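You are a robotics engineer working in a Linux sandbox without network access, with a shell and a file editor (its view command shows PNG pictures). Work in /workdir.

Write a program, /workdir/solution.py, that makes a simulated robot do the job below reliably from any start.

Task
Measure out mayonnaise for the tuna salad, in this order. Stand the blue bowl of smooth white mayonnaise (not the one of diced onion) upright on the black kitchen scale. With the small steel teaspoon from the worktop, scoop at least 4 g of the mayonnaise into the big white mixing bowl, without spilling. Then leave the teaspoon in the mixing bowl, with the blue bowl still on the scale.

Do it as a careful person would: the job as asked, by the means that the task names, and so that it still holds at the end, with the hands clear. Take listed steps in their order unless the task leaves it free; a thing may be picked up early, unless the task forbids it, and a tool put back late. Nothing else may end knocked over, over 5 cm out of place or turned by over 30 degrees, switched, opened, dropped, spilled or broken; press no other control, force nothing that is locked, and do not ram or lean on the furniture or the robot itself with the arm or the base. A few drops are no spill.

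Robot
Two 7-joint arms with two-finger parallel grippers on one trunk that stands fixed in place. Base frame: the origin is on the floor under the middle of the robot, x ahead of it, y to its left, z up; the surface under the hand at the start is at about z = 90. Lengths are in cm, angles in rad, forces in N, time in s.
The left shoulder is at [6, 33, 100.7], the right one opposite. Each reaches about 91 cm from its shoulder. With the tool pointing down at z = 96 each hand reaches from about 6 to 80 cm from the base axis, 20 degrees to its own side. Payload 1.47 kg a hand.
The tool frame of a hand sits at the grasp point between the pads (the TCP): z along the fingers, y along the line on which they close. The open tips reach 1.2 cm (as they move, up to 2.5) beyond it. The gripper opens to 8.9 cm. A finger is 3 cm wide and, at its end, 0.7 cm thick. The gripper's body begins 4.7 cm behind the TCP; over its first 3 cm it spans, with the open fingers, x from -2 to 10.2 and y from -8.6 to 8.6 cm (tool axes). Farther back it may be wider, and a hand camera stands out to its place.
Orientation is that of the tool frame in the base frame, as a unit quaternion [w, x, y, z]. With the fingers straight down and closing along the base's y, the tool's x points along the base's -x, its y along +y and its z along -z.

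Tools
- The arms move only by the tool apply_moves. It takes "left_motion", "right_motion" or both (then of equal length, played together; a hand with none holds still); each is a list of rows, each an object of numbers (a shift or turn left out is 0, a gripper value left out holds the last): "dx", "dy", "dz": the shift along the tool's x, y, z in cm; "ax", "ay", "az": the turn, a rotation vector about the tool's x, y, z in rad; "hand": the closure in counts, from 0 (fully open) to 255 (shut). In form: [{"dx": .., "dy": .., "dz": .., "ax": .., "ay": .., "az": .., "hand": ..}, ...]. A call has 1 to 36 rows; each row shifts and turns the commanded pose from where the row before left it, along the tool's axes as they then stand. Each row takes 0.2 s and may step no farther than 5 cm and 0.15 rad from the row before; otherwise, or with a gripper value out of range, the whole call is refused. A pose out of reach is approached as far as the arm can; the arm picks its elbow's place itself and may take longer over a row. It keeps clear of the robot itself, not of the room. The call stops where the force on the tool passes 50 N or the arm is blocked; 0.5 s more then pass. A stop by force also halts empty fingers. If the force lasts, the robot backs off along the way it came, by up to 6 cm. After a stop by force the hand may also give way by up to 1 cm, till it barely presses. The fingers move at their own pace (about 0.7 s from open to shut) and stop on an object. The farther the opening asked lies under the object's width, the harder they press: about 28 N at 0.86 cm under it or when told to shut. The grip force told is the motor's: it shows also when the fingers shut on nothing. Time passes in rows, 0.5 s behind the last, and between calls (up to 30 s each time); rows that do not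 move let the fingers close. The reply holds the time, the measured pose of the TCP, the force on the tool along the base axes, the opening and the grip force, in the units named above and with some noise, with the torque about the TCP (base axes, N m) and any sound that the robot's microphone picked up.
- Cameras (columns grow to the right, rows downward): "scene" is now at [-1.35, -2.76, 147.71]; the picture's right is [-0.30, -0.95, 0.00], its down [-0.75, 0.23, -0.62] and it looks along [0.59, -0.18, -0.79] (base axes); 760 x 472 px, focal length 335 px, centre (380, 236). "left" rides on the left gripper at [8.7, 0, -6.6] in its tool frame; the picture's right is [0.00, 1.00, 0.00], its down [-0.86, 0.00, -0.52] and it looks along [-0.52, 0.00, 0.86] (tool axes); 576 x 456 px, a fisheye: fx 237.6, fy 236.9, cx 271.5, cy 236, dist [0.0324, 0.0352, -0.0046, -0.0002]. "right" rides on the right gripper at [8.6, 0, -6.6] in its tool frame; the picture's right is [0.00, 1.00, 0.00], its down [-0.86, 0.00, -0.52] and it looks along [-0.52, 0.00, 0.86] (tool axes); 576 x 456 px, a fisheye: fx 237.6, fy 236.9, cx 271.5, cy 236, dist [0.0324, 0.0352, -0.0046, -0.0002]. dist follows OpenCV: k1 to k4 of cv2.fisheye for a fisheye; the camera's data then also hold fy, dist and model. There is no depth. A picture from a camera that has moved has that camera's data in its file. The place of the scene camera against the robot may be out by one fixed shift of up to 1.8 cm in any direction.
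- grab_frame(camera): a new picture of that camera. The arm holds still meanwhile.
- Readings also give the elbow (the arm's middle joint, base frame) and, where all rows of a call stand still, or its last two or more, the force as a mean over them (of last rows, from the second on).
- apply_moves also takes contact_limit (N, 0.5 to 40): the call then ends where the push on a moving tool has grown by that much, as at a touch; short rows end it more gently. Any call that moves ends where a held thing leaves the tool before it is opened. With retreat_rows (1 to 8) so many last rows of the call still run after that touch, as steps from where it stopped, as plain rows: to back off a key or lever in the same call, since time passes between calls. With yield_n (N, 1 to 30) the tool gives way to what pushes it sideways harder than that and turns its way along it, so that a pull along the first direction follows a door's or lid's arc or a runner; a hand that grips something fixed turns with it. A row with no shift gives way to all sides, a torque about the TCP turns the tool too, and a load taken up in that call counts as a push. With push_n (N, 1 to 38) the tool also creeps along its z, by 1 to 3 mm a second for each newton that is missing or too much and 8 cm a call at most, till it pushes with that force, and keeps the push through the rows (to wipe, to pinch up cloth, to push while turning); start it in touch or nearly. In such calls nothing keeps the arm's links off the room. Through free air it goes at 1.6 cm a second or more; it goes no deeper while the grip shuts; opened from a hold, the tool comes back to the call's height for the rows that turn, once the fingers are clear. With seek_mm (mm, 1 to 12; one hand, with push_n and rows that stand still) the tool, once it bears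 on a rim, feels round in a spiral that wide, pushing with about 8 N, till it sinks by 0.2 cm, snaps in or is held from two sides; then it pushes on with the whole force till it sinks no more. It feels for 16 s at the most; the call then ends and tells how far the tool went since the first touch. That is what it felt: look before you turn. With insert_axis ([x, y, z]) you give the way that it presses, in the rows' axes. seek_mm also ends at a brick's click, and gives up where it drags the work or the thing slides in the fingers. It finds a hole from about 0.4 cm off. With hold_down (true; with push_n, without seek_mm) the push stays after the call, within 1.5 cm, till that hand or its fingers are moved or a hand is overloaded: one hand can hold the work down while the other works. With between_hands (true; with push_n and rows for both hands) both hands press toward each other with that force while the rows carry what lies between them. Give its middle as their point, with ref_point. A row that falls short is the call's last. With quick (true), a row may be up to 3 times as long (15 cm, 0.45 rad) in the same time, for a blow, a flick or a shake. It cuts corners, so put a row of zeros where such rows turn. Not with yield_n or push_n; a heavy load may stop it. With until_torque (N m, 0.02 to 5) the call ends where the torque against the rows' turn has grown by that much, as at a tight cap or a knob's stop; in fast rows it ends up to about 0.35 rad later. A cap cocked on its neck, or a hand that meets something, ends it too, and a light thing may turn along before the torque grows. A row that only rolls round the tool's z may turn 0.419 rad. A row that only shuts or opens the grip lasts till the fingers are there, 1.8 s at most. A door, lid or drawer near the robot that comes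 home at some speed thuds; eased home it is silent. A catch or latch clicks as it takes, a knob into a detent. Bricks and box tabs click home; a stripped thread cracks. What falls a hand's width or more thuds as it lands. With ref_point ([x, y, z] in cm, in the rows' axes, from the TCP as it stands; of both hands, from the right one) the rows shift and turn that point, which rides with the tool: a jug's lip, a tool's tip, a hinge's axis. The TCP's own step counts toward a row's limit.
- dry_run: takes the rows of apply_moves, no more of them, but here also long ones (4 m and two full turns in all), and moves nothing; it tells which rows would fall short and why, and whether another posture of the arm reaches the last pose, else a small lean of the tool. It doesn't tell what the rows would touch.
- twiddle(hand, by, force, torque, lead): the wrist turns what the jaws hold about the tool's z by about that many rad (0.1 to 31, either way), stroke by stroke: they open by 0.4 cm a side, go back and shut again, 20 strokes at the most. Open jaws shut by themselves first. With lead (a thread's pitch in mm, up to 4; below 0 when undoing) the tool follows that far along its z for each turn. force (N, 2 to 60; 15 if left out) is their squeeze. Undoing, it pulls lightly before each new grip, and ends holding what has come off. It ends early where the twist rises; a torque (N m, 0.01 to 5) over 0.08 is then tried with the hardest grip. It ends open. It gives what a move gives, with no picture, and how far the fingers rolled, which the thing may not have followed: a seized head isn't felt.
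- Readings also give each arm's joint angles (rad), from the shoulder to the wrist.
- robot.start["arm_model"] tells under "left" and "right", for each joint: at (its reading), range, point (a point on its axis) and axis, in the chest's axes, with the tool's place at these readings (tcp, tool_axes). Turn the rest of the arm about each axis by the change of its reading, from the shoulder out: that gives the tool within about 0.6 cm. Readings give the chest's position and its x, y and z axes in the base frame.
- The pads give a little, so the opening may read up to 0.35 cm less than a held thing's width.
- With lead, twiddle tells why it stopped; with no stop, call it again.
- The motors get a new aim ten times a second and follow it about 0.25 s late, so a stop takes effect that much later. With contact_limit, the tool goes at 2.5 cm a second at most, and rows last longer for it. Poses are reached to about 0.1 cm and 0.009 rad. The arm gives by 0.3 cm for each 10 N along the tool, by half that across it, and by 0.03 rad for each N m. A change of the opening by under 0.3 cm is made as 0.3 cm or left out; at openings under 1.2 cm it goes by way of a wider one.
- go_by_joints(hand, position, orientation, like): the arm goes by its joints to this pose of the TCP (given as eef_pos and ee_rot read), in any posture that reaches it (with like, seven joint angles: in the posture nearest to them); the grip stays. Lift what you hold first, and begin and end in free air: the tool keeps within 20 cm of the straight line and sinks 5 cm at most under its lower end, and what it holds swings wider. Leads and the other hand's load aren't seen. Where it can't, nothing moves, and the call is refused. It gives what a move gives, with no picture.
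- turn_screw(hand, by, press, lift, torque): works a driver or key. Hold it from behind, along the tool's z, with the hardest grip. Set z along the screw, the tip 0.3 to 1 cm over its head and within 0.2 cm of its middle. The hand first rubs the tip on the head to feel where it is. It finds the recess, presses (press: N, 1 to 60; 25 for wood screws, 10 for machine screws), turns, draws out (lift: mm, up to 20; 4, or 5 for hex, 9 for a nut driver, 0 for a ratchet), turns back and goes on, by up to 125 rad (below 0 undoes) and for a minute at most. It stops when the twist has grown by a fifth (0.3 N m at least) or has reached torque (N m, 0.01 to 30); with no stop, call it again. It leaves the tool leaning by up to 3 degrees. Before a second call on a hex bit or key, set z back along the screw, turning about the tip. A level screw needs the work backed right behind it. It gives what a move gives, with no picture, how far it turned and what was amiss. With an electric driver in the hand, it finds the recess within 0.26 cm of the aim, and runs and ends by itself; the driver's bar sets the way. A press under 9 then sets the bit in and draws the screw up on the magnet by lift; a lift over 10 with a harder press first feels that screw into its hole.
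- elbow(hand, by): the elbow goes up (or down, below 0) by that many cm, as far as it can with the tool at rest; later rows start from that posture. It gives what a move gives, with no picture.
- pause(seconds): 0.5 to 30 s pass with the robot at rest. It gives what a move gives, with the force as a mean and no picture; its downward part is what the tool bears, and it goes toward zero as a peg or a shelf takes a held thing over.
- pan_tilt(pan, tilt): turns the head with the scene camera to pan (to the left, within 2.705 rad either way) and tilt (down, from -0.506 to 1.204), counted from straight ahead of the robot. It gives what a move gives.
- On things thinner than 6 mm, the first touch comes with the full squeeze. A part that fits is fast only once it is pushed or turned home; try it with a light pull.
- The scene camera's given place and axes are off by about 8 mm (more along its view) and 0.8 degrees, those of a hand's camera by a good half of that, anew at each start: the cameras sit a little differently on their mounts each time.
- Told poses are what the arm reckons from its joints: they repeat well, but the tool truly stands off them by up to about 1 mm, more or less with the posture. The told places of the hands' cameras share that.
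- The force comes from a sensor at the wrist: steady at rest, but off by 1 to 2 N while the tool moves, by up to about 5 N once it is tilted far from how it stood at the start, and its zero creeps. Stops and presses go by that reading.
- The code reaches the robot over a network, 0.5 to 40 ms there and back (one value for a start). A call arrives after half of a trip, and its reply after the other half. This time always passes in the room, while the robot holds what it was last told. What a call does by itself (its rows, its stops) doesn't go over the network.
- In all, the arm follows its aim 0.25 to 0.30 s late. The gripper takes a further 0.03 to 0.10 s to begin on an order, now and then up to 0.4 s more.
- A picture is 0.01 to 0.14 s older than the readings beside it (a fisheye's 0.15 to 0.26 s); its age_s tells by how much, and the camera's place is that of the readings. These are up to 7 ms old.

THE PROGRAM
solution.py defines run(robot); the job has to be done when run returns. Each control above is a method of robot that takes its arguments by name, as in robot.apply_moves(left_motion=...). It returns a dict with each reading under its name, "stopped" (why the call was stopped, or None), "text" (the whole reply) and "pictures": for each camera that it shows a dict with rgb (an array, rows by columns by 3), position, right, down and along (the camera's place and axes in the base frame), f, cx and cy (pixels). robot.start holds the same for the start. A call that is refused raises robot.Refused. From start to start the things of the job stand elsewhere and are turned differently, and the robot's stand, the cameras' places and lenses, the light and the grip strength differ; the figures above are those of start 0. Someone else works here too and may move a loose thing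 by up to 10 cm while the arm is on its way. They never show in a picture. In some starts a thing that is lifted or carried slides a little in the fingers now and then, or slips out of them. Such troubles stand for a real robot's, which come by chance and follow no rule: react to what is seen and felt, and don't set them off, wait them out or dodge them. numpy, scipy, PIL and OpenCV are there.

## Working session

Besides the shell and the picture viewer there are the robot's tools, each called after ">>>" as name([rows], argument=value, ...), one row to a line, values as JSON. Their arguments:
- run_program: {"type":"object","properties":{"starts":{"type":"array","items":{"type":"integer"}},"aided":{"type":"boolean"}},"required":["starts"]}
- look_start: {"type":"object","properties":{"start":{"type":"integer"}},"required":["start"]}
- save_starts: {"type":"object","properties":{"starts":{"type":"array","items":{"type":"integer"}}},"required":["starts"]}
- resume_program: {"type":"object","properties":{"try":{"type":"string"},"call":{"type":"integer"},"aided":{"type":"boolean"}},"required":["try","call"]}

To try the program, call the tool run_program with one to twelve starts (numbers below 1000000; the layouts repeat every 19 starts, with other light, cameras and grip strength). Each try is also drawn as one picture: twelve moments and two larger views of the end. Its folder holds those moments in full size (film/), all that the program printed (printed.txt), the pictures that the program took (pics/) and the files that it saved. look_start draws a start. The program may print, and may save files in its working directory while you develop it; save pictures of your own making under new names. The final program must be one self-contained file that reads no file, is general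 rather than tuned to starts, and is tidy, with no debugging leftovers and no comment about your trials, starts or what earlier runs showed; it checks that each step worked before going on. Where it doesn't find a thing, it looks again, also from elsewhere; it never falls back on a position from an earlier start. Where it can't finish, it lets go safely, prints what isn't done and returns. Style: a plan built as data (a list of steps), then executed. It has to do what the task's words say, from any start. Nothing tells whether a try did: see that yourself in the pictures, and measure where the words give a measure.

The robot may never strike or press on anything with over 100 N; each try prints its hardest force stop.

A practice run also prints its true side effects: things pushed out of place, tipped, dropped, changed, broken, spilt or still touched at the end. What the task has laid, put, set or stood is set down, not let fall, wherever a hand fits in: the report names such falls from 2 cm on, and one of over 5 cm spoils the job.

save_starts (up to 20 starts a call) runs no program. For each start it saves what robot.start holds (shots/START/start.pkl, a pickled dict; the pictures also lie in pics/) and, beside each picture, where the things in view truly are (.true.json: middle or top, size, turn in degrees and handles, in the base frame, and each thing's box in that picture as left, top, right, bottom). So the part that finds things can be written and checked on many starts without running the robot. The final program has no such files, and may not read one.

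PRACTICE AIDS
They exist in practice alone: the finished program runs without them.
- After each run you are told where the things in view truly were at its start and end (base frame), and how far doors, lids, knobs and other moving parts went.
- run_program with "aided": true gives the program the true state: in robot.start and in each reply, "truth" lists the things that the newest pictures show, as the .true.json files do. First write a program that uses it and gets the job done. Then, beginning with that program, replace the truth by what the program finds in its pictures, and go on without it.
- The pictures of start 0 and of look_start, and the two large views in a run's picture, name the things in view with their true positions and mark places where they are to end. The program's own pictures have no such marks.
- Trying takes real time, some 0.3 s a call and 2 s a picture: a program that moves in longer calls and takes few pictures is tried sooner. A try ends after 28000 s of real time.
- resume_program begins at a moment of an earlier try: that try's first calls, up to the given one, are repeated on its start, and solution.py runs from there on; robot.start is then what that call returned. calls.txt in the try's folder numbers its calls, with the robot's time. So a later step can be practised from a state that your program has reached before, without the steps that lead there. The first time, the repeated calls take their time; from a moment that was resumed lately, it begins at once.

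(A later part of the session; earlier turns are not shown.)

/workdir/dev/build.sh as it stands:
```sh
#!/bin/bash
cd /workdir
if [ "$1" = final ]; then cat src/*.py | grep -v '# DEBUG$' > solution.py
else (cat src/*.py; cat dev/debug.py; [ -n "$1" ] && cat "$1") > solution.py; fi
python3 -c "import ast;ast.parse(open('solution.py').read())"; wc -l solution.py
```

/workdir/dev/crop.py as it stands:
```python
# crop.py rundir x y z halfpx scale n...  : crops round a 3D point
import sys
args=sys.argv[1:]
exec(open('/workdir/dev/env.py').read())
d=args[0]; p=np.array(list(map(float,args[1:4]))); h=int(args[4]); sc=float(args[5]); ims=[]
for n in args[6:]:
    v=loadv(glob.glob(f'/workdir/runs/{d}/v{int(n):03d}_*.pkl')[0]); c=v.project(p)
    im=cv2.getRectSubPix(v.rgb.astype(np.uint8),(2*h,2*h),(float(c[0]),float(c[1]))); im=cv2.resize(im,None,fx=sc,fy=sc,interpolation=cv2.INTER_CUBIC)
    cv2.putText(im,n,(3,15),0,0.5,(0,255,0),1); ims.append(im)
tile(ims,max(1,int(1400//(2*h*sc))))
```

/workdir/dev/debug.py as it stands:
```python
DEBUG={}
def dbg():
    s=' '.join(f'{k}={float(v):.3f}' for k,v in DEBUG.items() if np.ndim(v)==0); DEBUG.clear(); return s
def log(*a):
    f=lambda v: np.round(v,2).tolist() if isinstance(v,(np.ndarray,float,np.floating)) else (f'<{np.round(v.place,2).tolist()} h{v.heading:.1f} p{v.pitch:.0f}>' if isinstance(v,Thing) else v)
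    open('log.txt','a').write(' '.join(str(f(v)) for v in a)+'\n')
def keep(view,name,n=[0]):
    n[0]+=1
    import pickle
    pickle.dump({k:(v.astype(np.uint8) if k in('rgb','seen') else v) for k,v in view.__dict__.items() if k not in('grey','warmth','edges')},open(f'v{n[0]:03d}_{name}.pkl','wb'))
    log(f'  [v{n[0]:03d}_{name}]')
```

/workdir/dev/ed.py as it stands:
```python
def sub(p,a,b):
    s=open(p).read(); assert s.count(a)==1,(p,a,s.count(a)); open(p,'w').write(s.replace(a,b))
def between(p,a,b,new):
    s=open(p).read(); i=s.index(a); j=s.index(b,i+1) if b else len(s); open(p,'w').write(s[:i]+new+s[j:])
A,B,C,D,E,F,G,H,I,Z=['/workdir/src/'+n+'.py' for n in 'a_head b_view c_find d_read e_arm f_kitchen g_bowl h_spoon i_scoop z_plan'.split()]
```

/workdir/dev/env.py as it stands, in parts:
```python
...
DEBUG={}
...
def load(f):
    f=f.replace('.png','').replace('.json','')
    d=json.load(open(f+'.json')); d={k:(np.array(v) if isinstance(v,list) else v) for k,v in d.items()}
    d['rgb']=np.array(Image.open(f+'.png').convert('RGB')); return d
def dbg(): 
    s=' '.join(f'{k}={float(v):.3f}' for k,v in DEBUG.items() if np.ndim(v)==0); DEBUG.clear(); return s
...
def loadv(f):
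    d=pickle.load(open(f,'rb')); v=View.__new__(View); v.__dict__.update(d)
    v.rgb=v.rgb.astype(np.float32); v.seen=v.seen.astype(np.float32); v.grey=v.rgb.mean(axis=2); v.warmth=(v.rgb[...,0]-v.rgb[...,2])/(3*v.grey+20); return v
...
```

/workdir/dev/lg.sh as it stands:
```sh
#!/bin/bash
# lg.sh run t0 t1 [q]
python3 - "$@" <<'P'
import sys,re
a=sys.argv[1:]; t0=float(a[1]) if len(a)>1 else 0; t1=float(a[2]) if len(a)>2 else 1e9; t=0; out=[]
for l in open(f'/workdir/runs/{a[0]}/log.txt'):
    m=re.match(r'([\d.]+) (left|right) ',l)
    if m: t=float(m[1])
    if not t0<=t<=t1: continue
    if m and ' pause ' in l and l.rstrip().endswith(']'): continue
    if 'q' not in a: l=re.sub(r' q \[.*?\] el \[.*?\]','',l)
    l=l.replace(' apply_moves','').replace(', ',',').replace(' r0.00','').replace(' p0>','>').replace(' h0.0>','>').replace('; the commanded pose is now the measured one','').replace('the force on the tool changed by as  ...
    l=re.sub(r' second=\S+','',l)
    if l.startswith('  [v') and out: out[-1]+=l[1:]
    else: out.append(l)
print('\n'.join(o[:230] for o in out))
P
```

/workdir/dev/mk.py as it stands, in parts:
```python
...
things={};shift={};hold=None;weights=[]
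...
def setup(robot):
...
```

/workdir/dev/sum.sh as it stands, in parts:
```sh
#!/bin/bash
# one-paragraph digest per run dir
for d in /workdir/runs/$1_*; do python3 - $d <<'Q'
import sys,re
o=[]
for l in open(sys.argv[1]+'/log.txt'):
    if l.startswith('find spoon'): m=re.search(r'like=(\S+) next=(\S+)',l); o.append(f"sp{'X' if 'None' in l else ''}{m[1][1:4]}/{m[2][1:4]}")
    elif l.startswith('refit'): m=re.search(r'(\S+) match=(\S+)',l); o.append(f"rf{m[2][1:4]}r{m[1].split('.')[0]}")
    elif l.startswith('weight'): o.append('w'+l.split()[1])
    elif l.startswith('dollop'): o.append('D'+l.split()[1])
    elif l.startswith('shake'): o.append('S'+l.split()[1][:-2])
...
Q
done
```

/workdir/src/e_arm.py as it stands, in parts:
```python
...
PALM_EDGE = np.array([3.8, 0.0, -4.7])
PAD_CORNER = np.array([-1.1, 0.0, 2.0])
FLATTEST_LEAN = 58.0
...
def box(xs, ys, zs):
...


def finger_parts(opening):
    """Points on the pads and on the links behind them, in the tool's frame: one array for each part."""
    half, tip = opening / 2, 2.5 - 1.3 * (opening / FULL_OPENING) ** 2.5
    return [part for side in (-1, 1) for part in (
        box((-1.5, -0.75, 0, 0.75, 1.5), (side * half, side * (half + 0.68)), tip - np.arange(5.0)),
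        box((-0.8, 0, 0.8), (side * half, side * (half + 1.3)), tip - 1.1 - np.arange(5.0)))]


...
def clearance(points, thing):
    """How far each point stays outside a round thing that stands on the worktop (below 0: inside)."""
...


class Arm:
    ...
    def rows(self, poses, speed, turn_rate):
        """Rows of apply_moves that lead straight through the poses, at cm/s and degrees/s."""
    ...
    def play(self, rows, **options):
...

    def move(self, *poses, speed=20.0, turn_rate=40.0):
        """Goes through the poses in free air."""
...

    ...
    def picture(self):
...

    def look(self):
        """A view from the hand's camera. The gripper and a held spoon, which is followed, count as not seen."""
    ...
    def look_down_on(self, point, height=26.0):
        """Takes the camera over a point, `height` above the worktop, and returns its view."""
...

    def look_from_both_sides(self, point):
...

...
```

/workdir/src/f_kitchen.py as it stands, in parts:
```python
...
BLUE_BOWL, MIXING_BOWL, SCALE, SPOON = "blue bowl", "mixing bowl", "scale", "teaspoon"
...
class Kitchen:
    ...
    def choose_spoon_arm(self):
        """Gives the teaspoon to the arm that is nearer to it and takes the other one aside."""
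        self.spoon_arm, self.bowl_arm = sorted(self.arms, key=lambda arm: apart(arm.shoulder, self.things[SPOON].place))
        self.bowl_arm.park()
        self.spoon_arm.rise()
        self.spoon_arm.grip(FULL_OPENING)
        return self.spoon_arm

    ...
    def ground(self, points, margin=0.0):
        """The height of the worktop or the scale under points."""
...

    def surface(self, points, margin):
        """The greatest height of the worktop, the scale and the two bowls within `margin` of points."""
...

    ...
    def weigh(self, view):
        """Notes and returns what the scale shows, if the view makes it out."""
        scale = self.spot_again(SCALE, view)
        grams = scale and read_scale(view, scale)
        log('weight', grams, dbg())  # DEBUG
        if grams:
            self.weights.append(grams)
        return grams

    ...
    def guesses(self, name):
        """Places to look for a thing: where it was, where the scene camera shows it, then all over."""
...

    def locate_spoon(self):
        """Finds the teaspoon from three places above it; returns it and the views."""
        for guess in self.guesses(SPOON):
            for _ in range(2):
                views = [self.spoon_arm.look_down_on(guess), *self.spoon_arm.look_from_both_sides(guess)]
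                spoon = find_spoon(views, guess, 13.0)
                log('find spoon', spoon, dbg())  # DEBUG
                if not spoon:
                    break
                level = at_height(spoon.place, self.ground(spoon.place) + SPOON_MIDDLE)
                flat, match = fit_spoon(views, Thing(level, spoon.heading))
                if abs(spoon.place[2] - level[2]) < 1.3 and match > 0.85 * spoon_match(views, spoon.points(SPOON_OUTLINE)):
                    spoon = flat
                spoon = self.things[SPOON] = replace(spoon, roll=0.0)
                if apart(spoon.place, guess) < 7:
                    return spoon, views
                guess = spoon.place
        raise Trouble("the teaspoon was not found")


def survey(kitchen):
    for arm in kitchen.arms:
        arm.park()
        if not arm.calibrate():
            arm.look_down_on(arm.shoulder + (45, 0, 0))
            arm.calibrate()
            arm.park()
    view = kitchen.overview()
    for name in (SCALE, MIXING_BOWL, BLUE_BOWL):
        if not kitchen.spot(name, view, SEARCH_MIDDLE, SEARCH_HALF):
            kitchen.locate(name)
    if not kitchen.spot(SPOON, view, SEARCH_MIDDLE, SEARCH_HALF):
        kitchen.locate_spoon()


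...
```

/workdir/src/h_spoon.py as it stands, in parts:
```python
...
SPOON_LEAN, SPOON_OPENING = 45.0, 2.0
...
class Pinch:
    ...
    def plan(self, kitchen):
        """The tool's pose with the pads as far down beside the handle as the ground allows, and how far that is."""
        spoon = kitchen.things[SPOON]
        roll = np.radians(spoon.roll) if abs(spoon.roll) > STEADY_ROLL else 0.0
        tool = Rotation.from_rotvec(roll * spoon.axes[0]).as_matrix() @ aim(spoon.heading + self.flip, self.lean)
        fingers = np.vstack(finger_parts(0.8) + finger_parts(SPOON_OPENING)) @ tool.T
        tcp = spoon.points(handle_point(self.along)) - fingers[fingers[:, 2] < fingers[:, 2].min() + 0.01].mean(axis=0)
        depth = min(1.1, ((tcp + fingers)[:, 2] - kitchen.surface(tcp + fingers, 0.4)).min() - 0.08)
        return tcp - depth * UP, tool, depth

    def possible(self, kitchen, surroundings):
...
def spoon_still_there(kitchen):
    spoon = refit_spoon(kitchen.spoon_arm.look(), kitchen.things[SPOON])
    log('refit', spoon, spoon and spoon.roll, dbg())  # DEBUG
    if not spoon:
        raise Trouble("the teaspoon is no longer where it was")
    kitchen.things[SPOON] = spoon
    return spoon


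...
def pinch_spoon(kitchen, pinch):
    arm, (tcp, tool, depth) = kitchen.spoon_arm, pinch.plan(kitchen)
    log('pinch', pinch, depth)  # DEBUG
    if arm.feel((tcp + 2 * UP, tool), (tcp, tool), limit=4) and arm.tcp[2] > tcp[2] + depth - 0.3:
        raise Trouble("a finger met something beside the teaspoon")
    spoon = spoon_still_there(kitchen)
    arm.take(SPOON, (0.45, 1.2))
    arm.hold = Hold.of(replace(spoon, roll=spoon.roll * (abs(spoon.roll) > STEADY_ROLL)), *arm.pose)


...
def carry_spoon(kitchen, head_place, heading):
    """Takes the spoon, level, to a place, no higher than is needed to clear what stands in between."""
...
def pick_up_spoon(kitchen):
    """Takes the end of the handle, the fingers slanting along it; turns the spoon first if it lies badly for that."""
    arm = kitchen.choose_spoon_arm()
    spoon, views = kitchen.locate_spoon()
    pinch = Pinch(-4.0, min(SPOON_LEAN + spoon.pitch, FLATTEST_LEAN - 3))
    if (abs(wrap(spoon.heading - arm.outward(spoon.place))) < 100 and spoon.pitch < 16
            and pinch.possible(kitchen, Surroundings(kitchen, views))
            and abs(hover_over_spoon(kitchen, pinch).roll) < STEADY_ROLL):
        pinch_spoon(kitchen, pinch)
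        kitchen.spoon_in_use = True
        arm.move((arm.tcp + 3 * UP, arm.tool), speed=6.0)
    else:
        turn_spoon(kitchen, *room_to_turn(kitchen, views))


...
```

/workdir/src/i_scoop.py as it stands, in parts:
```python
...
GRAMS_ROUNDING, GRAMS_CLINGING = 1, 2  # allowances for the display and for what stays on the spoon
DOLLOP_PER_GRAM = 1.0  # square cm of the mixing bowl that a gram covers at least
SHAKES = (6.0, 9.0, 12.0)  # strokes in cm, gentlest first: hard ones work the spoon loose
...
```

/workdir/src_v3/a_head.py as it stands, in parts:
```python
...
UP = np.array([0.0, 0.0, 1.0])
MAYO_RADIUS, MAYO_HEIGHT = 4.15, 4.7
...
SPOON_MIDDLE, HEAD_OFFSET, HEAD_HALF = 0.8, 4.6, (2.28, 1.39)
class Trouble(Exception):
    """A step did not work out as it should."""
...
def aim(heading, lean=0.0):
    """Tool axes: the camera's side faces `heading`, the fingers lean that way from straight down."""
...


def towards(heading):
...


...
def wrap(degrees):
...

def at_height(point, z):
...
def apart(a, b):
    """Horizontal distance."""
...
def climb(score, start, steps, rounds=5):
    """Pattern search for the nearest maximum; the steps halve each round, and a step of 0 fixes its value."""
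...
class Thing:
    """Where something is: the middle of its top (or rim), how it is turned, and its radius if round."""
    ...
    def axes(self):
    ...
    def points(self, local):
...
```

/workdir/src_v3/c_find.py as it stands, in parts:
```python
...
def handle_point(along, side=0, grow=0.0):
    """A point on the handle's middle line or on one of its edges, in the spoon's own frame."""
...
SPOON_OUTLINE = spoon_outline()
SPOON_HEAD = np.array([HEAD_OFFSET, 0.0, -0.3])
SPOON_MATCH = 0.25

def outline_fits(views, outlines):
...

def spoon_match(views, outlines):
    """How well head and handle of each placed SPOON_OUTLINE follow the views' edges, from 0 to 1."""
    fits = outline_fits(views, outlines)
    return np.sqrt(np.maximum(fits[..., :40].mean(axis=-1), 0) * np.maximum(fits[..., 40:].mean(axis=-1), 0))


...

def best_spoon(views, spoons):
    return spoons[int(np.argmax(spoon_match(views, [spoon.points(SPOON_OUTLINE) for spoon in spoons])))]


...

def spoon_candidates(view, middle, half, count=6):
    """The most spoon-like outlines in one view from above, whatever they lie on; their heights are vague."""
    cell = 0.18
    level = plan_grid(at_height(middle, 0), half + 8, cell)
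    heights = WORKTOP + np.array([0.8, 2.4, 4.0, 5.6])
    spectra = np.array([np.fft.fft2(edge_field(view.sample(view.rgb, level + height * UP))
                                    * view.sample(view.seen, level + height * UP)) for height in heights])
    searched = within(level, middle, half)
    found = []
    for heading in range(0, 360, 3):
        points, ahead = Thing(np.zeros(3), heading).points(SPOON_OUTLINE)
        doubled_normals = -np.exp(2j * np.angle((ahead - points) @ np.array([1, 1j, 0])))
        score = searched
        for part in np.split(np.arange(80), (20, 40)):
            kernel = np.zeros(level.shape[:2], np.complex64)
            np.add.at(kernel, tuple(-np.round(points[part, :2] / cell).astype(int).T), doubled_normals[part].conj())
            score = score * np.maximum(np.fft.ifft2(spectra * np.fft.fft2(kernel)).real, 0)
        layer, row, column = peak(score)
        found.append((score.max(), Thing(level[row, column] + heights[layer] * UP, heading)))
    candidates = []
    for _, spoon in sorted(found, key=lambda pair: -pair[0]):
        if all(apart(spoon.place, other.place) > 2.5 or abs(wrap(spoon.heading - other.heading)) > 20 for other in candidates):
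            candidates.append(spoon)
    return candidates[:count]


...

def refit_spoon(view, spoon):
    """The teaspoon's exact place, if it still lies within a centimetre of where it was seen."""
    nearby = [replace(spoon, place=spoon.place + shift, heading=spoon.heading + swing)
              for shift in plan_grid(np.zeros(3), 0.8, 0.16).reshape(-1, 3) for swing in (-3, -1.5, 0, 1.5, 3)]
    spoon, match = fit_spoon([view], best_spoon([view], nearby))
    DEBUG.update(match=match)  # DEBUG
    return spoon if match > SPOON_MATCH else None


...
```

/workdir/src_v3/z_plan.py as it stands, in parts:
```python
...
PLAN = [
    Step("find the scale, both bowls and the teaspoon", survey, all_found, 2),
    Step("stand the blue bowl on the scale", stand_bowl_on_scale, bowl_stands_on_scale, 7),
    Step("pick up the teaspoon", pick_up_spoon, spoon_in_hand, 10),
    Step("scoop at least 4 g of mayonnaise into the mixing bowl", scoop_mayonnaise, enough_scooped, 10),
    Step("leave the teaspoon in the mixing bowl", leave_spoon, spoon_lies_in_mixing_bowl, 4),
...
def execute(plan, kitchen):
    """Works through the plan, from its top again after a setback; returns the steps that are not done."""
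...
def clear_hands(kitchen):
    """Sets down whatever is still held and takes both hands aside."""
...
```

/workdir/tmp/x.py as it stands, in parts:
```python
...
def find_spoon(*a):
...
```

```bash
cd /workdir; dev/sum.sh 028 | sed 's/nger met something beside the teaspoon/MET/g'; for r in 9 15 18; do grep -B3 'TROUBLE a finger' runs/028_start$r/log.txt | grep -E 'pinch|apply' | head -4 | sed 's/q \[.*stopped/stopped/; s/np.float64//' | cut -c1-130; done
```

```text
start10 touch w212 sp.54/.04 rf.61r-2 rf.57r0 h45 h46 w212 h54 w212 h54 w205 h54 S6 h56 D9.03 h57 h56 sp.34/.10 wNone
start12 !blue bowl slipped out of the fingers! no-blue touch w212 sp.53/.01 TURN rf.61r2 rf.62r5 sp.57/.09 rf.60r0 rf.65r0 h45 h45 w212 h48 wNone h46 w203 h46 S6 h50 D9.34 h50 h48 sp.46/.13 wNone
start13 touch w212 sp.59/.07 TURN rf.64r0 rf.70r0 sp.61/.03 rf.68r0 rf.66r2 h45 h45 w212 h45 wNone h43 w204 h43 S6 h44 D8.51 h44 h44 sp.39/.08 wNone
start14 touch w212 sp.55/.03 rf.62r-2 rf.59r-5 h44 h44 w212 h48 wNone h49 w204 h57 S6 h57 D5.93 h56 S9 h56 D9.36 h60 h52 sp.39/.13 wNone
start15 touch w212 sp.50/.09 TURN rf.05rNone !teaspoon is no longer where it was! sp.56/.05 sp.53/.05 TURN rf.63r-12 touch !MET! sp.52/.06 TURN rf.64r-15 touch !MET! sp.57/.14 TURN rf.62r-15 touch !MET! sp.58/.27 TURN rf.64r-12 touch !MET! sp.55/.20 TURN rf.57r10 touch !MET! sp.54/.26 TURN rf.61r2 rf.67r-5 sp.60/.02 rf.68r-2 rf.63r0 h45 h45 w212 h45 w212 h46 w204 h45 S6 h46 D11.1 h46 h45 sp.48/.06 wNone
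start16 touch w212 sp.50/.06 rf.58r10 TURN rf.45r0 rf.67r2 sp.53/.09 rf.65r0 rf.62r-2 h45 h45 w212 h44 w212 h42 w204 h43 S6 h44 D9.81 h44 h45 sp.35/.11 wNone
start18 touch w212 sp.44/.10 TURN rf.62r-2 rf.68r-2 !teaspoon slipped out of the fingers! sp.44/.05 TURN rf.65r12 touch !MET! sp.53/.05 TURN rf.64r10 touch !MET! sp.53/.00 TURN rf.66r0 rf.71r-2 !teaspoon slipped out of the fingers! sp.42/.03 TURN rf.63r-10 touch !MET! sp.50/.11 TURN rf.67r-12 touch !MET! sp.51/.03 TURN rf.66r-12 touch !MET! sp.49/.08 TURN rf.66r-10 touch !MET! sp.49/.11 TURN rf.66r-12 touch !MET! sp.49/.09 TURN rf.66r-10 touch !MET!
start9 touch w212 sp.53/.17 TURN rf.06rNone !teaspoon is no longer where it was! sp.44/.22 TURN rf.56r-12 touch !MET! sp.46/.00 TURN rf.58r10 touch !MET! sp.50/.04 TURN rf.54r-10 touch !MET! sp.48/.03 TURN rf.44r0 rf.39r-7 sp.56/.04 rf.65r-12 TURN rf.44r-15 touch !MET! sp.60/.04 rf.65r-17 TURN rf.50r-15 touch !MET! sp.59/.03 rf.61r-7 rf.62r-15 h47 h47 w212 h47 w212 h47 w205 h46 S6 h47 D6.9 h47 w205 h47 w205 D7.83 !teaspoon slipped out of the fingers! sp.27/.17 spX.16/.07 no-teaspoon no-teaspoon no-teaspoon spX.13/.04 spX.04/.03 spX.22/.21 spX.08/.02 spX.12/.09 spX.06/.05 !teaspoon was not found!
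pinch Pinch(along=-1.5, lean=(0.0), flip=180) 1.01
100.3 left apply_moves [43.81, 25.32, 93.96] F [0.1, -0.1, 0.4] w 1.99 stopped in row 8 (left hand): the force on the tool changed
pinch Pinch(along=-1.5, lean=(0.0), flip=180) 1.01
122.8 left apply_moves [44.64, 23.36, 93.9] F [-0.5, -0.3, 0.3] w 2.03 stopped in row 8 (left hand): the force on the tool changed
pinch Pinch(along=-1.5, lean=(0.0), flip=0) 1.01
111.0 left apply_moves [40.68, 29.43, 93.91] F [-0.6, -0.3, 1.6] w 2.04 stopped in row 8 (left hand): the force on the tool change
pinch Pinch(along=-1.5, lean=(0.0), flip=0) 1.0
131.6 left apply_moves [40.76, 29.54, 93.98] F [-0.5, -0.8, 1.4] w 1.96 stopped in row 8 (left hand): the force on the tool change
pinch Pinch(along=-1.5, lean=(0.0), flip=0) 1.01
113.2 left apply_moves [43.82, 26.1, 93.91] F [0.0, -0.3, 0.8] w 1.96 stopped in row 8 (left hand): the force on the tool changed 
pinch Pinch(along=-1.5, lean=(0.0), flip=0) 1.01
138.6 left apply_moves [43.88, 25.97, 93.85] F [-0.4, -0.2, 0.8] w 1.99 stopped in row 8 (left hand): the force on the tool change
```

```bash
cd /workdir && python3 - <<'E'
import glob,pickle,re
for d in sorted(glob.glob('runs/028_*')):
    o=[]
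    for l in open(d+'/log.txt'):
        if l.startswith('  [v'): last=l.strip()[1:-1]
        if l.startswith('refit') and 'None' not in l:
            t=[t for t in pickle.load(open(f'{d}/{last}.pkl','rb'))['truth'] or [] if t['name']=='teaspoon']
            o.append(f"{float(re.search(r'> (\S+) match',l)[1]):.0f}({t[0]['tilt'] if t else '?'})")
    print(d[9:],' '.join(o))
E
for r in 18; do grep -B7 'TROUBLE the teaspoon slipped' runs/028_start$r/log.txt | grep -E 'pinch|apply|refit' | sed 's/q \[.*stopped/stopped/; s/np.float64//; s/ q \[.*//' | cut -c1-130; done; dev/lg.sh 028_start9 335 400 | grep -v '^spot' | head -22 | cut -c1-130
```

```text
start10 -2(0) 0(0)
start12 2(0) 5(0) 0(0) 0(0)
start13 0(0) 0(0) 0(0) 2(0)
start14 -2(0) -5(0)
start15 -12(13) -15(13) -15(13) -12(13) 10(0) 2(0) -5(0) -2(0) 0(0)
start16 10(0) 0(0) 2(0) 0(0) -2(0)
start18 -2(0) -2(0) 12(18) 10(18) 0(2) -2(2) -10(13) -12(13) -12(13) -10(13) -12(13) -10(13)
start9 -12(13) 10(5) -10(13) 0(13) -8(13) -12(13) -15(13) -18(13) -15(13) -8(13) -15(13)
83.0 left apply_moves [38.16, 26.29, 92.56] F [0.0, -0.1, -0.3] w 2.03
refit <[37.01, 25.23, 90.8] h-138.1 p0> -2.5 match=0.681
85.1 left apply_moves [38.17, 26.29, 92.59] F [0.2, -0.3, -0.3] w 0.8
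86.8 left apply_moves [48.47, 27.02, 94.3] F [0.1, -0.2, -0.1] w 0.0 stopped in row 7 (left hand): the held thing left the tool; t
88.2 left apply_moves [48.48, 27.02, 94.3] F [-0.2, -0.4, -0.2] w 8.89
163.7 left apply_moves [42.89, 26.84, 92.55] F [-0.2, 0.2, -0.2] w 1.96
refit <[41.71, 25.83, 90.8] h-136.1 p0> -2.5 match=0.710
166.1 left apply_moves [42.9, 26.82, 92.58] F [0.1, 0.1, -0.1] w 0.8
167.6 left apply_moves [49.65, 27.18, 94.37] F [0.1, 0.1, -0.2] w 0.0 stopped in row 5 (left hand): the held thing left the tool; 
169.0 left apply_moves [49.63, 27.2, 94.35] F [-0.3, 0.0, -0.2] w 8.89
335.5 L[27.98,47.98,119.97] F [-0.7,0.1,-0.1] w 8.87
338.5 L[38.71,11.84,105.66] F [-0.7,-0.2,0.3] w 8.87 [v055_left]
340.9 L[39.59,20.73,105.61] F [-0.8,-0.2,0.1] w 8.87 [v056_left]
343.6 L[31.06,7.44,105.54] F [-0.7,0.0,0.3] w 8.87 [v057_left]
find spoon <[33.49,9.56,90.87] h-69.0 p9> like=0.278 next=0.178 rank=0.000 pitch=8.851 z=90.867
348.9 L[29.47,12.98,105.59] F [-0.8,0.1,0.0] w 8.87 [v058_left]
351.4 L[31.26,21.5,105.64] F [-0.7,0.1,-0.3] w 8.87 [v059_left]
354.0 L[21.36,9.79,105.7] F [-0.9,0.0,0.0] w 8.87 [v060_left]
find spoon None like=0.163 next=0.078 rank=0.000 pitch=4.861 z=90.762
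360.3 L[21.41,9.85,112.99] F [-0.7,-0.3,-0.6] w 8.87
362.9 left go_by_joints [28.09,47.93,119.98] F [-0.6,-0.2,0.3] w 8.87
363.9 right pan_tilt [25.09,-49.97,119.99] F [-0.1,-0.1,0.0] w 8.87
370.0 right pan_tilt [25.09,-49.97,119.99] F [0.0,-0.3,0.0] w 8.87
376.2 right pan_tilt [25.09,-49.97,119.99] F [-0.1,-0.1,0.1] w 8.87
383.3 L[36.68,25.24,105.69] F [-0.6,0.5,0.0] w 8.87 [v061_left]
386.6 L[34.83,33.69,105.57] F [-0.9,0.0,0.0] w 8.87 [v062_left]
389.3 L[31.02,18.95,105.56] F [-0.8,-0.1,-0.4] w 8.87 [v063_left]
find spoon None like=0.132 next=0.049 rank=2.000 pitch=19.729 z=89.207
395.8 L[60.67,24.89,105.66] F [-0.5,0.4,0.0] w 8.87 [v064_left]
398.3 L[57.83,33.54,105.58] F [-0.8,0.1,0.0] w 8.87 [v065_left]
```

```bash
cd /workdir && dev/lg.sh 028_start9 283 330 | grep -v '^spot' | cut -c1-130; python3 dev/crop.py 028_start9 43.2 8.7 96 90 1.3 48 51 52 53 55 57
```

```text
284.5 L[41.67,-5.06,104.86] F [-0.8,0.2,-0.4] w 0.84 [v050_left]
   hold [-0.2,-0.6,-0.9,0.05,0.06] 0.66 0.52 [4.81,0.15,8.42] 46.99
tipping 2.3 -21.0
292.0 L[43.59,-11.48,105.09] F [-0.6,0.3,-0.3] w 0.84
shake 6.0
299.8 L[43.62,-11.45,105.05] F [-0.6,0.3,-0.5] w 0.84
306.5 L[37.35,-7.54,104.87] F [-0.5,0.9,-0.4] w 0.84 [v051_left]
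   hold [-0.15,0.0,0.3,0.0,-0.03] 0.66 0.57 [4.7,0.13,8.32] 47.03
dollop 6.9
311.8 L[35.17,19.55,101.34] F [-0.8,0.2,0.1] w 0.84 [v052_left]
   hold [0.1,0.6,0.0,-0.05,0.09] 0.52 0.47 [4.66,0.08,8.5] 47.63
weight 205 best3=0.956 gap3=0.171
315.2 L[41.51,10.06,108.55] F [-0.3,-0.1,-0.1] w 0.84 [v053_left]
   hold [0.1,0.0,-0.3,0.05,0.03] 0.56 0.45 [4.77,0.08,8.54] 47.6
weight 205 best3=0.953 gap3=0.143
321.8 L[40.82,11.06,101.25] F [-0.5,-0.1,0.8] w 0.0 stopped in row 24 (left hand): the held thing left the tool
323.2 L[40.83,11.08,101.21] F [-0.6,0.0,0.2] w 8.87
324.8 L[40.81,11.09,113.0] F [-0.5,0.1,0.1] w 8.87
327.1 left go_by_joints [27.94,48.0,119.99] F [-0.3,0.0,0.0] w 8.87
329.8 R[42.71,-18.55,105.69] F [0.2,-0.6,-0.1] w 8.87
```

View /workdir/tmp/m.png

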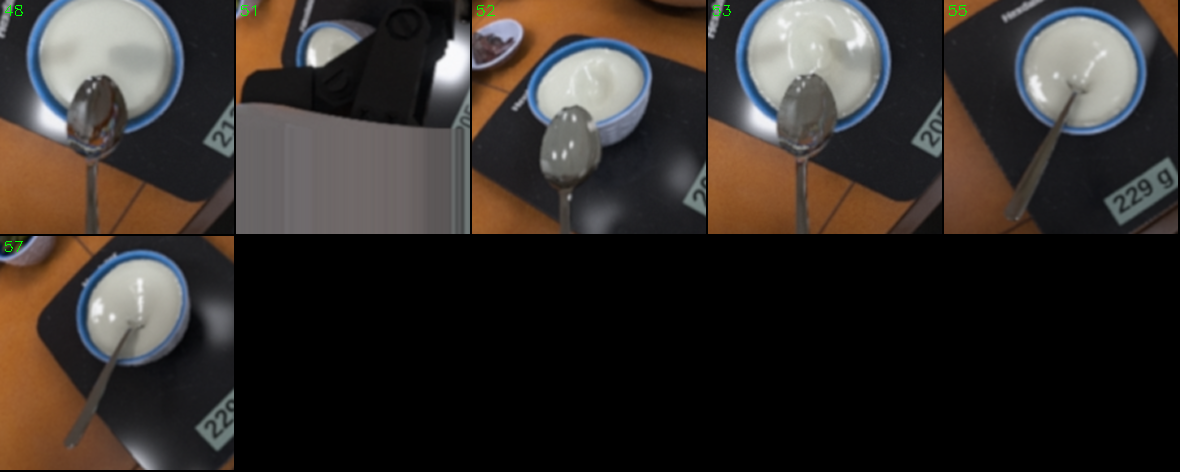

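```bash
cd /workdir
python3 - <<'EOF'
exec(open('dev/ed.py').read())
sub(H,'''        tool = Rotation.from_rotvec(roll * spoon.axes[0]).as_matrix() @ aim(spoon.heading + self.flip, self.lean)
        fingers = np.vstack(finger_parts(0.8) + finger_parts(SPOON_OPENING)) @ tool.T
        tcp = spoon.points(handle_point(self.along)) - fingers[fingers[:, 2] < fingers[:, 2].min() + 0.01].mean(axis=0)
        depth = min(1.1, ((tcp + fingers)[:, 2] - kitchen.surface(tcp + fingers, 0.4)).min() - 0.08)
        return tcp - depth * UP, tool, depth
''','''        rolled = Rotation.from_rotvec(roll * spoon.axes[0]).as_matrix()
        tool = rolled @ aim(spoon.heading + self.flip, self.lean)
        tcp = spoon.points(handle_point(self.along)) - tool @ (-PAD_HALF * np.clip(self.lean / 20, -1, 1), 0, SHUT_TIP)
        fingers = tcp + np.vstack(finger_parts(0.8) + finger_parts(SPOON_OPENING)) @ tool.T
        depth = min(1.1, (fingers[:, 2] - kitchen.surface(fingers, 0.4)).min() - 0.08)
        return tcp - depth * rolled @ UP, tool, depth
''')
sub(E,'PAD_CORNER = ','PAD_HALF, SHUT_TIP = 1.5, 2.5\nPAD_CORNER = ')
sub(E,'half, tip = opening / 2, 2.5 - 1.3','half, tip = opening / 2, SHUT_TIP - 1.3')
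sub(E,'box((-1.5, -0.75, 0, 0.75, 1.5), (side','box(np.linspace(-PAD_HALF, PAD_HALF, 5), (side')
sub(C,'''def spoon_match(views, outlines):
    """How well head and handle of each placed SPOON_OUTLINE follow the views' edges, from 0 to 1."""
    fits = outline_fits(views, outlines)
    return np.sqrt(np.maximum(fits[..., :40].mean(axis=-1), 0) * np.maximum(fits[..., 40:].mean(axis=-1), 0))
''','''def spoon_match(views, outlines, buried=False):
    """How well each placed SPOON_OUTLINE follows the views' edges, from 0 to 1; a `buried` head does not count."""
    head, handle = (np.maximum(part.mean(axis=-1), 0) for part in np.split(outline_fits(views, outlines), 2, axis=-1))
    return handle if buried else np.sqrt(head * handle)
''')
between(C,'def best_spoon','def spoon_candidates','''def best_spoon(views, spoons, buried=False):
    return spoons[int(np.argmax(spoon_match(views, [spoon.points(SPOON_OUTLINE) for spoon in spoons], buried)))]


def fit_spoon(views, spoon, in_depth=False, buried=False):
    """Shifts, turns and rolls the spoon till it fits the views best; its height and pitch only `in_depth`."""
    pose, match = climb(lambda p: spoon_match(views, Thing(p[:3], *p[3:]).points(SPOON_OUTLINE), buried),
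                        [*spoon.place, spoon.heading, spoon.pitch, spoon.roll],
                        [0.16, 0.16, 0.3 * in_depth, 1.5, 2.5 * in_depth, 0 if buried else 10.0], 3)
    return Thing(pose[:3], *pose[3:]), match


''')
sub(C,'''def refit_spoon(view, spoon):''','''def find_buried_spoon(views, bowl):
    """The teaspoon by its handle alone, as it leans on the blue bowl's rim with its head in the mayonnaise."""
    spoons = []
    for azimuth, swing, (rest, pitch) in product(range(0, 360, 2), np.arange(-21, 22, 1.5), ((-0.9, -27), (0.1, -35))):
        spoon = Thing(bowl.place - (MAYO_RADIUS - 0.3) * towards(azimuth), wrap(azimuth + swing), pitch)
        spoons.append(replace(spoon, place=spoon.points(-handle_point(rest))))
    spoon, match = fit_spoon(views, best_spoon(views, spoons, buried=True), in_depth=True, buried=True)
    DEBUG.update(buried=match)  # DEBUG
    return spoon if match > 2 * SPOON_MATCH else None


def refit_spoon(view, spoon, buried):''')
sub(C,'fit_spoon([view], best_spoon([view], nearby))','fit_spoon([view], best_spoon([view], nearby, buried), buried=buried)')
between(F,'    def locate_spoon','def survey','''    def buried(self, spoon):
        return clearance(spoon.points(SPOON_HEAD), self.things[BLUE_BOWL]) < -1.2

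    def spoon_in(self, views, near):
        """The teaspoon in these views: in the mayonnaise, flat on the ground if that fits, or propped up."""
        bowl = self.things[BLUE_BOWL]
        if self.spoon_in_use and apart(near, bowl.place) < 15:
            spoon = find_buried_spoon(views, bowl)
            if spoon and self.buried(spoon):
                return spoon
        spoon = find_spoon(views, near, 13.0)
        if not spoon:
            return None
        level = at_height(spoon.place, self.ground(spoon.place) + SPOON_MIDDLE)
        flat, match = fit_spoon(views, Thing(level, spoon.heading))
        lies_flat = abs(spoon.place[2] - level[2]) < 1.3 and match > 0.85 * spoon_match(views, spoon.points(SPOON_OUTLINE))
        return replace(flat if lies_flat else spoon, roll=0.0)

    def locate_spoon(self):
        """Finds the teaspoon from three places above it; returns it and the views."""
        for guess in self.guesses(SPOON):
            for _ in range(2):
                views = [self.spoon_arm.look_down_on(guess), *self.spoon_arm.look_from_both_sides(guess)]
                spoon = self.spoon_in(views, guess)
                log('find spoon', spoon, dbg())  # DEBUG
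                if not spoon:
                    break
                self.things[SPOON] = spoon
                if apart(spoon.place, guess) < 7:
                    return spoon, views
                guess = spoon.place
        raise Trouble("the teaspoon was not found")


''')
sub(F,'''        """Gives the teaspoon to the arm that is nearer to it and takes the other one aside."""
        self.spoon_arm, self.bowl_arm = sorted(self.arms, key=lambda arm: apart(arm.shoulder, self.things[SPOON].place))
''','''        """Changes arms if the other one is much nearer to the teaspoon; readies one and takes the other aside."""
        place = self.things[SPOON].place
        if apart(self.bowl_arm.shoulder, place) < apart(self.spoon_arm.shoulder, place) - 15:
            self.spoon_arm, self.bowl_arm = self.bowl_arm, self.spoon_arm
''')
sub(F,'''        """Notes and returns what the scale shows, if the view makes it out."""''','''        """Returns what the scale shows, if the view makes it out, and notes it unless something has been added."""''')
sub(F,'''        if grams:
''','''        if grams and grams <= max(self.weights, default=grams):
''')
sub(H,'refit_spoon(kitchen.spoon_arm.look(), kitchen.things[SPOON])','refit_spoon(kitchen.spoon_arm.look(), kitchen.things[SPOON], kitchen.buried(kitchen.things[SPOON]))')
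sub(H,'''        arm.move((arm.tcp + 3 * UP, arm.tool), speed=6.0)
    else:''','''        arm.move((arm.tcp + 3 * UP, arm.tool), speed=4.0)
        if kitchen.buried(spoon):
            carry_spoon(kitchen, kitchen.things[BLUE_BOWL].place + 2.5 * UP, spoon.heading)
    else:''')
sub(I,'DOLLOP_PER_GRAM = 1.0','DOLLOP_PER_GRAM = 0.9')
s=open('dev/sum.sh').read(); s=s.replace("    if l.startswith('find spoon'):","    if l.startswith('find spoon') and 'like=' not in l: o.append('BURIED'+l.split('=')[-1][1:4])\n    elif l.startswith('find spoon'):"); open('dev/sum.sh','w').write(s)
EOF
python3 - <<'E'
exec(open('/workdir/dev/env.py').read())
bowl=Thing(np.array([45.3,5.9,96.5]),radius=4.15)
for d,ns,b in (('028_start9',(55,56,57),bowl),('028_start9',(58,59,60),bowl),('028_start9',(61,62,63),bowl),('028_start9',(47,48,49),bowl),('018_start0',(22,23,24),Thing(np.array([45.5,1.0,96.5]),radius=4.15))):
    V=[loadv(glob.glob(f'runs/{d}/v{n:03d}_*')[0]) for n in ns]; t=time.time(); s=find_buried_spoon(V,b); print(s and (s.place.round(2),round(s.heading,1),round(s.pitch,1),clearance(s.points(SPOON_HEAD),b).round(1)),dbg(),round(time.time()-t,1),[(t['centre'],t['yaw'],t['tilt']) for t in V[0].truth if t['name']=='teaspoon'])
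E
```

```text
(array([43.11,  8.56, 95.84]), np.float64(-58.4), np.float64(-31.4), np.float64(-3.3)) buried=0.612 1.1 [([43.2, 8.7, 96.2], -59.0, 34)]
(array([43.08,  8.53, 95.54]), np.float64(-58.2), np.float64(-34.5), np.float64(-3.6)) buried=0.597 1.0 [([43.2, 8.7, 96.2], -59.0, 34)]
None buried=0.426 1.0 [([43.2, 8.7, 96.2], -59.0, 34)]
None buried=0.252 1.0 [([38.5, 15.8, 99.4], -56.0, 2)]
None buried=0.192 1.1 [([37.9, 10.4, 91.8], -62.0, 10)]
```

```bash
cd /workdir; python3 - <<'EOF'
exec(open('dev/ed.py').read())
sub(C,'match > 2 * SPOON_MATCH','match > HANDLE_MATCH'); sub(C,'SPOON_MATCH = 0.25','SPOON_MATCH, HANDLE_MATCH = 0.25, 0.4')
EOF
cat > tmp/r.py <<'E'
def run(robot):
    kitchen,arm=setup(robot); kitchen.things[SPOON]=Thing(arm.tcp); kitchen.dollop=6.9
    print(len(execute(PLAN[4:5]if 0 else PLAN,kitchen))); clear_hands(kitchen)
E
python3 dev/mk.py 028_start9 323.2 tmp/r.py
```

```text
1616 solution.py
['226 323.2 s apply_moves']
```

```bash
cd /workdir && sed -i 's/kitchen.dollop=6.9/kitchen.dollop=0/' tmp/r.py; python3 dev/mk.py 028_start9 323.2 tmp/r.py
```

```text
1616 solution.py
['226 323.2 s apply_moves']
```

>>> resume_program(try="028_start9", call=226)

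```text
start 9: the program ran to its end; ended at 442 s after 77 calls; force stops 0; side effects: none; picture: runs/029_start9/film.png
truly, at the start (base frame, cm): mayonnaise bowl middle [69.4, -3.5, 92.3], turned -90.0 degrees; kitchen scale pan top [45.8, 6.0, 91.8], turned -90.0 degrees; teaspoon middle [42.0, 29.4, 90.7], turned -148.0 degrees; mixing bowl middle [48.0, -17.0, 95.0], turned 179.0 degrees; kitchen scale middle [44.0, 6.0, 90.9], turned -90.0 degrees; kitchen scale tare button middle [35.4, 0.5, 91.9], slid to -0.0 (shut 0.0, open 0.2); gherkin piece middle [62.9, 9.1, 92.9], turned -108.0 degrees; gherkin bowl middle [63.5, 9.3, 92.0], turned -90.0 degrees; anchovy fillet middle [62.4, 2.6, 91.4], turned -90.0 degrees; anchovy fillet middle [61.5, 0.9, 91.2], turned -91.0 degrees; chilli sauce dish middle [69.2, 9.4, 95.7], turned -90.0 degrees; anchovy fillet middle [63.4, 2.8, 91.1], turned -90.0 degrees; anchovy dish middle [62.9, 1.5, 91.1], turned -90.0 degrees; anchovy fillet middle [62.9, 0.9, 91.2], turned -93.0 degrees; anchovy fillet middle [63.3, 1.8, 91.3], turned -88.0 degrees; anchovy fillet middle [63.4, 0.6, 91.4], turned -90.0 degrees
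truly, at the end (base frame, cm): mayonnaise bowl middle [45.3, 5.9, 94.1], turned -90.0 degrees; kitchen scale pan top [45.8, 6.0, 91.8], turned -90.0 degrees; teaspoon middle [46.3, -15.9, 93.2], turned -50.0 degrees; mixing bowl middle [48.0, -17.0, 95.0], turned 179.0 degrees
truly, parts that move: kitchen scale tare button slides from 0 (shut) to 2 (open) mm: -0 at the start, -0 to -0 on the way, -0 at the end
0
```

```bash
cd /workdir && dev/sum.sh 029; cat > tmp/r.py <<'E'
def tr(arm):
    arm.picture(); print(arm.readings['time_s'],arm.tcp,arm.opening,arm.readings['left_grip_force'],[(t['centre'],t['tilt']) for t in arm.truth if t['name']=='teaspoon'])
def run(robot):
    kitchen,arm=setup(robot); tr(arm)
    for d in ((0,0,.8),(0,0,.9),(5,0,0),(0,0,1.5)):
        print(arm.play(arm.rows([(arm.tcp+d,arm.tool)],10,40))); tr(arm)
E
python3 dev/mk.py 028_start18 85.1 tmp/r.py
```

```text
start9 w229 BURIED.60 rf.67r0 rf.67r0 h44 h45 w198 h44 wNone h45 w198 h45 S6 h47 D12.44 h45 h46 sp.46/.09 wNone
1619 solution.py
['61 85.1 s apply_moves']
```

>>> resume_program(try="028_start18", call=61, aided=true)

```text
start 18: the program ran to its end; ended at 94 s after 14 calls; force stops 0; side effects: none; picture: runs/030_start18/film.png
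truly, at the start (base frame, cm): mayonnaise bowl middle [69.4, -3.5, 92.3], turned -90.0 degrees; kitchen scale pan top [45.8, 6.0, 91.8], turned -90.0 degrees; teaspoon middle [36.8, 25.0, 90.7], turned -138.0 degrees; mixing bowl middle [46.0, -18.0, 95.0], turned -90.0 degrees; kitchen scale tare button middle [35.4, 0.5, 91.9], slid to -0.0 (shut 0.0, open 0.2); kitchen scale middle [44.0, 6.0, 90.9], turned -90.0 degrees
truly, at the end (base frame, cm): mayonnaise bowl middle [45.5, 6.3, 94.1], turned -90.0 degrees; kitchen scale pan top [45.8, 6.0, 91.8], turned -90.0 degrees; teaspoon middle [41.8, 25.3, 90.7], turned -135.0 degrees; mixing bowl middle [46.0, -18.0, 95.0], turned -90.0 degrees; kitchen scale middle [44.0, 6.0, 90.9], turned -90.0 degrees; gherkin piece middle [62.2, 10.6, 92.7], turned 126.0 degrees; gherkin piece middle [63.4, 11.3, 93.1], turned 54.0 degrees; gherkin piece middle [62.9, 9.1, 92.9], turned -108.0 degrees; gherkin piece middle [64.7, 11.2, 93.0], turned 23.0 degrees; gherkin piece middle [63.9, 10.0, 92.8], turned -69.0 degrees; gherkin bowl middle [63.5, 9.3, 92.0], turned -90.0 degrees; kitchen scale tare button middle [35.4, 0.5, 91.9], slid to -0.0 (shut 0.0, open 0.2); gherkin piece middle [65.3, 10.2, 92.7], turned 21.0 degrees; gherkin piece middle [62.7, 7.1, 92.9], turned -19.0 degrees; gherkin piece middle [65.5, 9.4, 93.1], turned -159.0 degrees; gherkin piece middle [64.5, 8.1, 92.6], turned -119.0 degrees
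truly, parts that move: kitchen scale tare button slides from 0 (shut) to 2 (open) mm: -0 at the start, -0 to -0 on the way, -0 at the end
86.1 [38.16 26.29 92.59] 0.8 27.9 [([36.8, 25.0, 90.7], 0)]
None
88.0 [38.14 26.3  93.35] 0.8 28.4 [([36.8, 25.0, 91.5], 0)]
None
89.9 [38.19 26.3  94.29] 0.8 28.0 [([36.8, 25.0, 92.4], 0)]
None
92.2 [43.17 26.3  94.26] 0.0 22.3 [([41.8, 25.3, 90.7], 18)]
stopped in row 1 (left hand): the held thing left the tool; the commanded pose is now the measured one
93.8 [43.22 26.29 94.74] 0.0 22.8 [([41.8, 25.3, 90.7], 18)]
```

```bash
cd /workdir; sed -i 's/pick_up_spoon, spoon_in_hand, 10/pick_up_spoon, spoon_in_hand, 16/; s/bowl_stands_on_scale, 7/bowl_stands_on_scale, 8/' src/z_plan.py; dev/build.sh
```

```text
1603 solution.py
```

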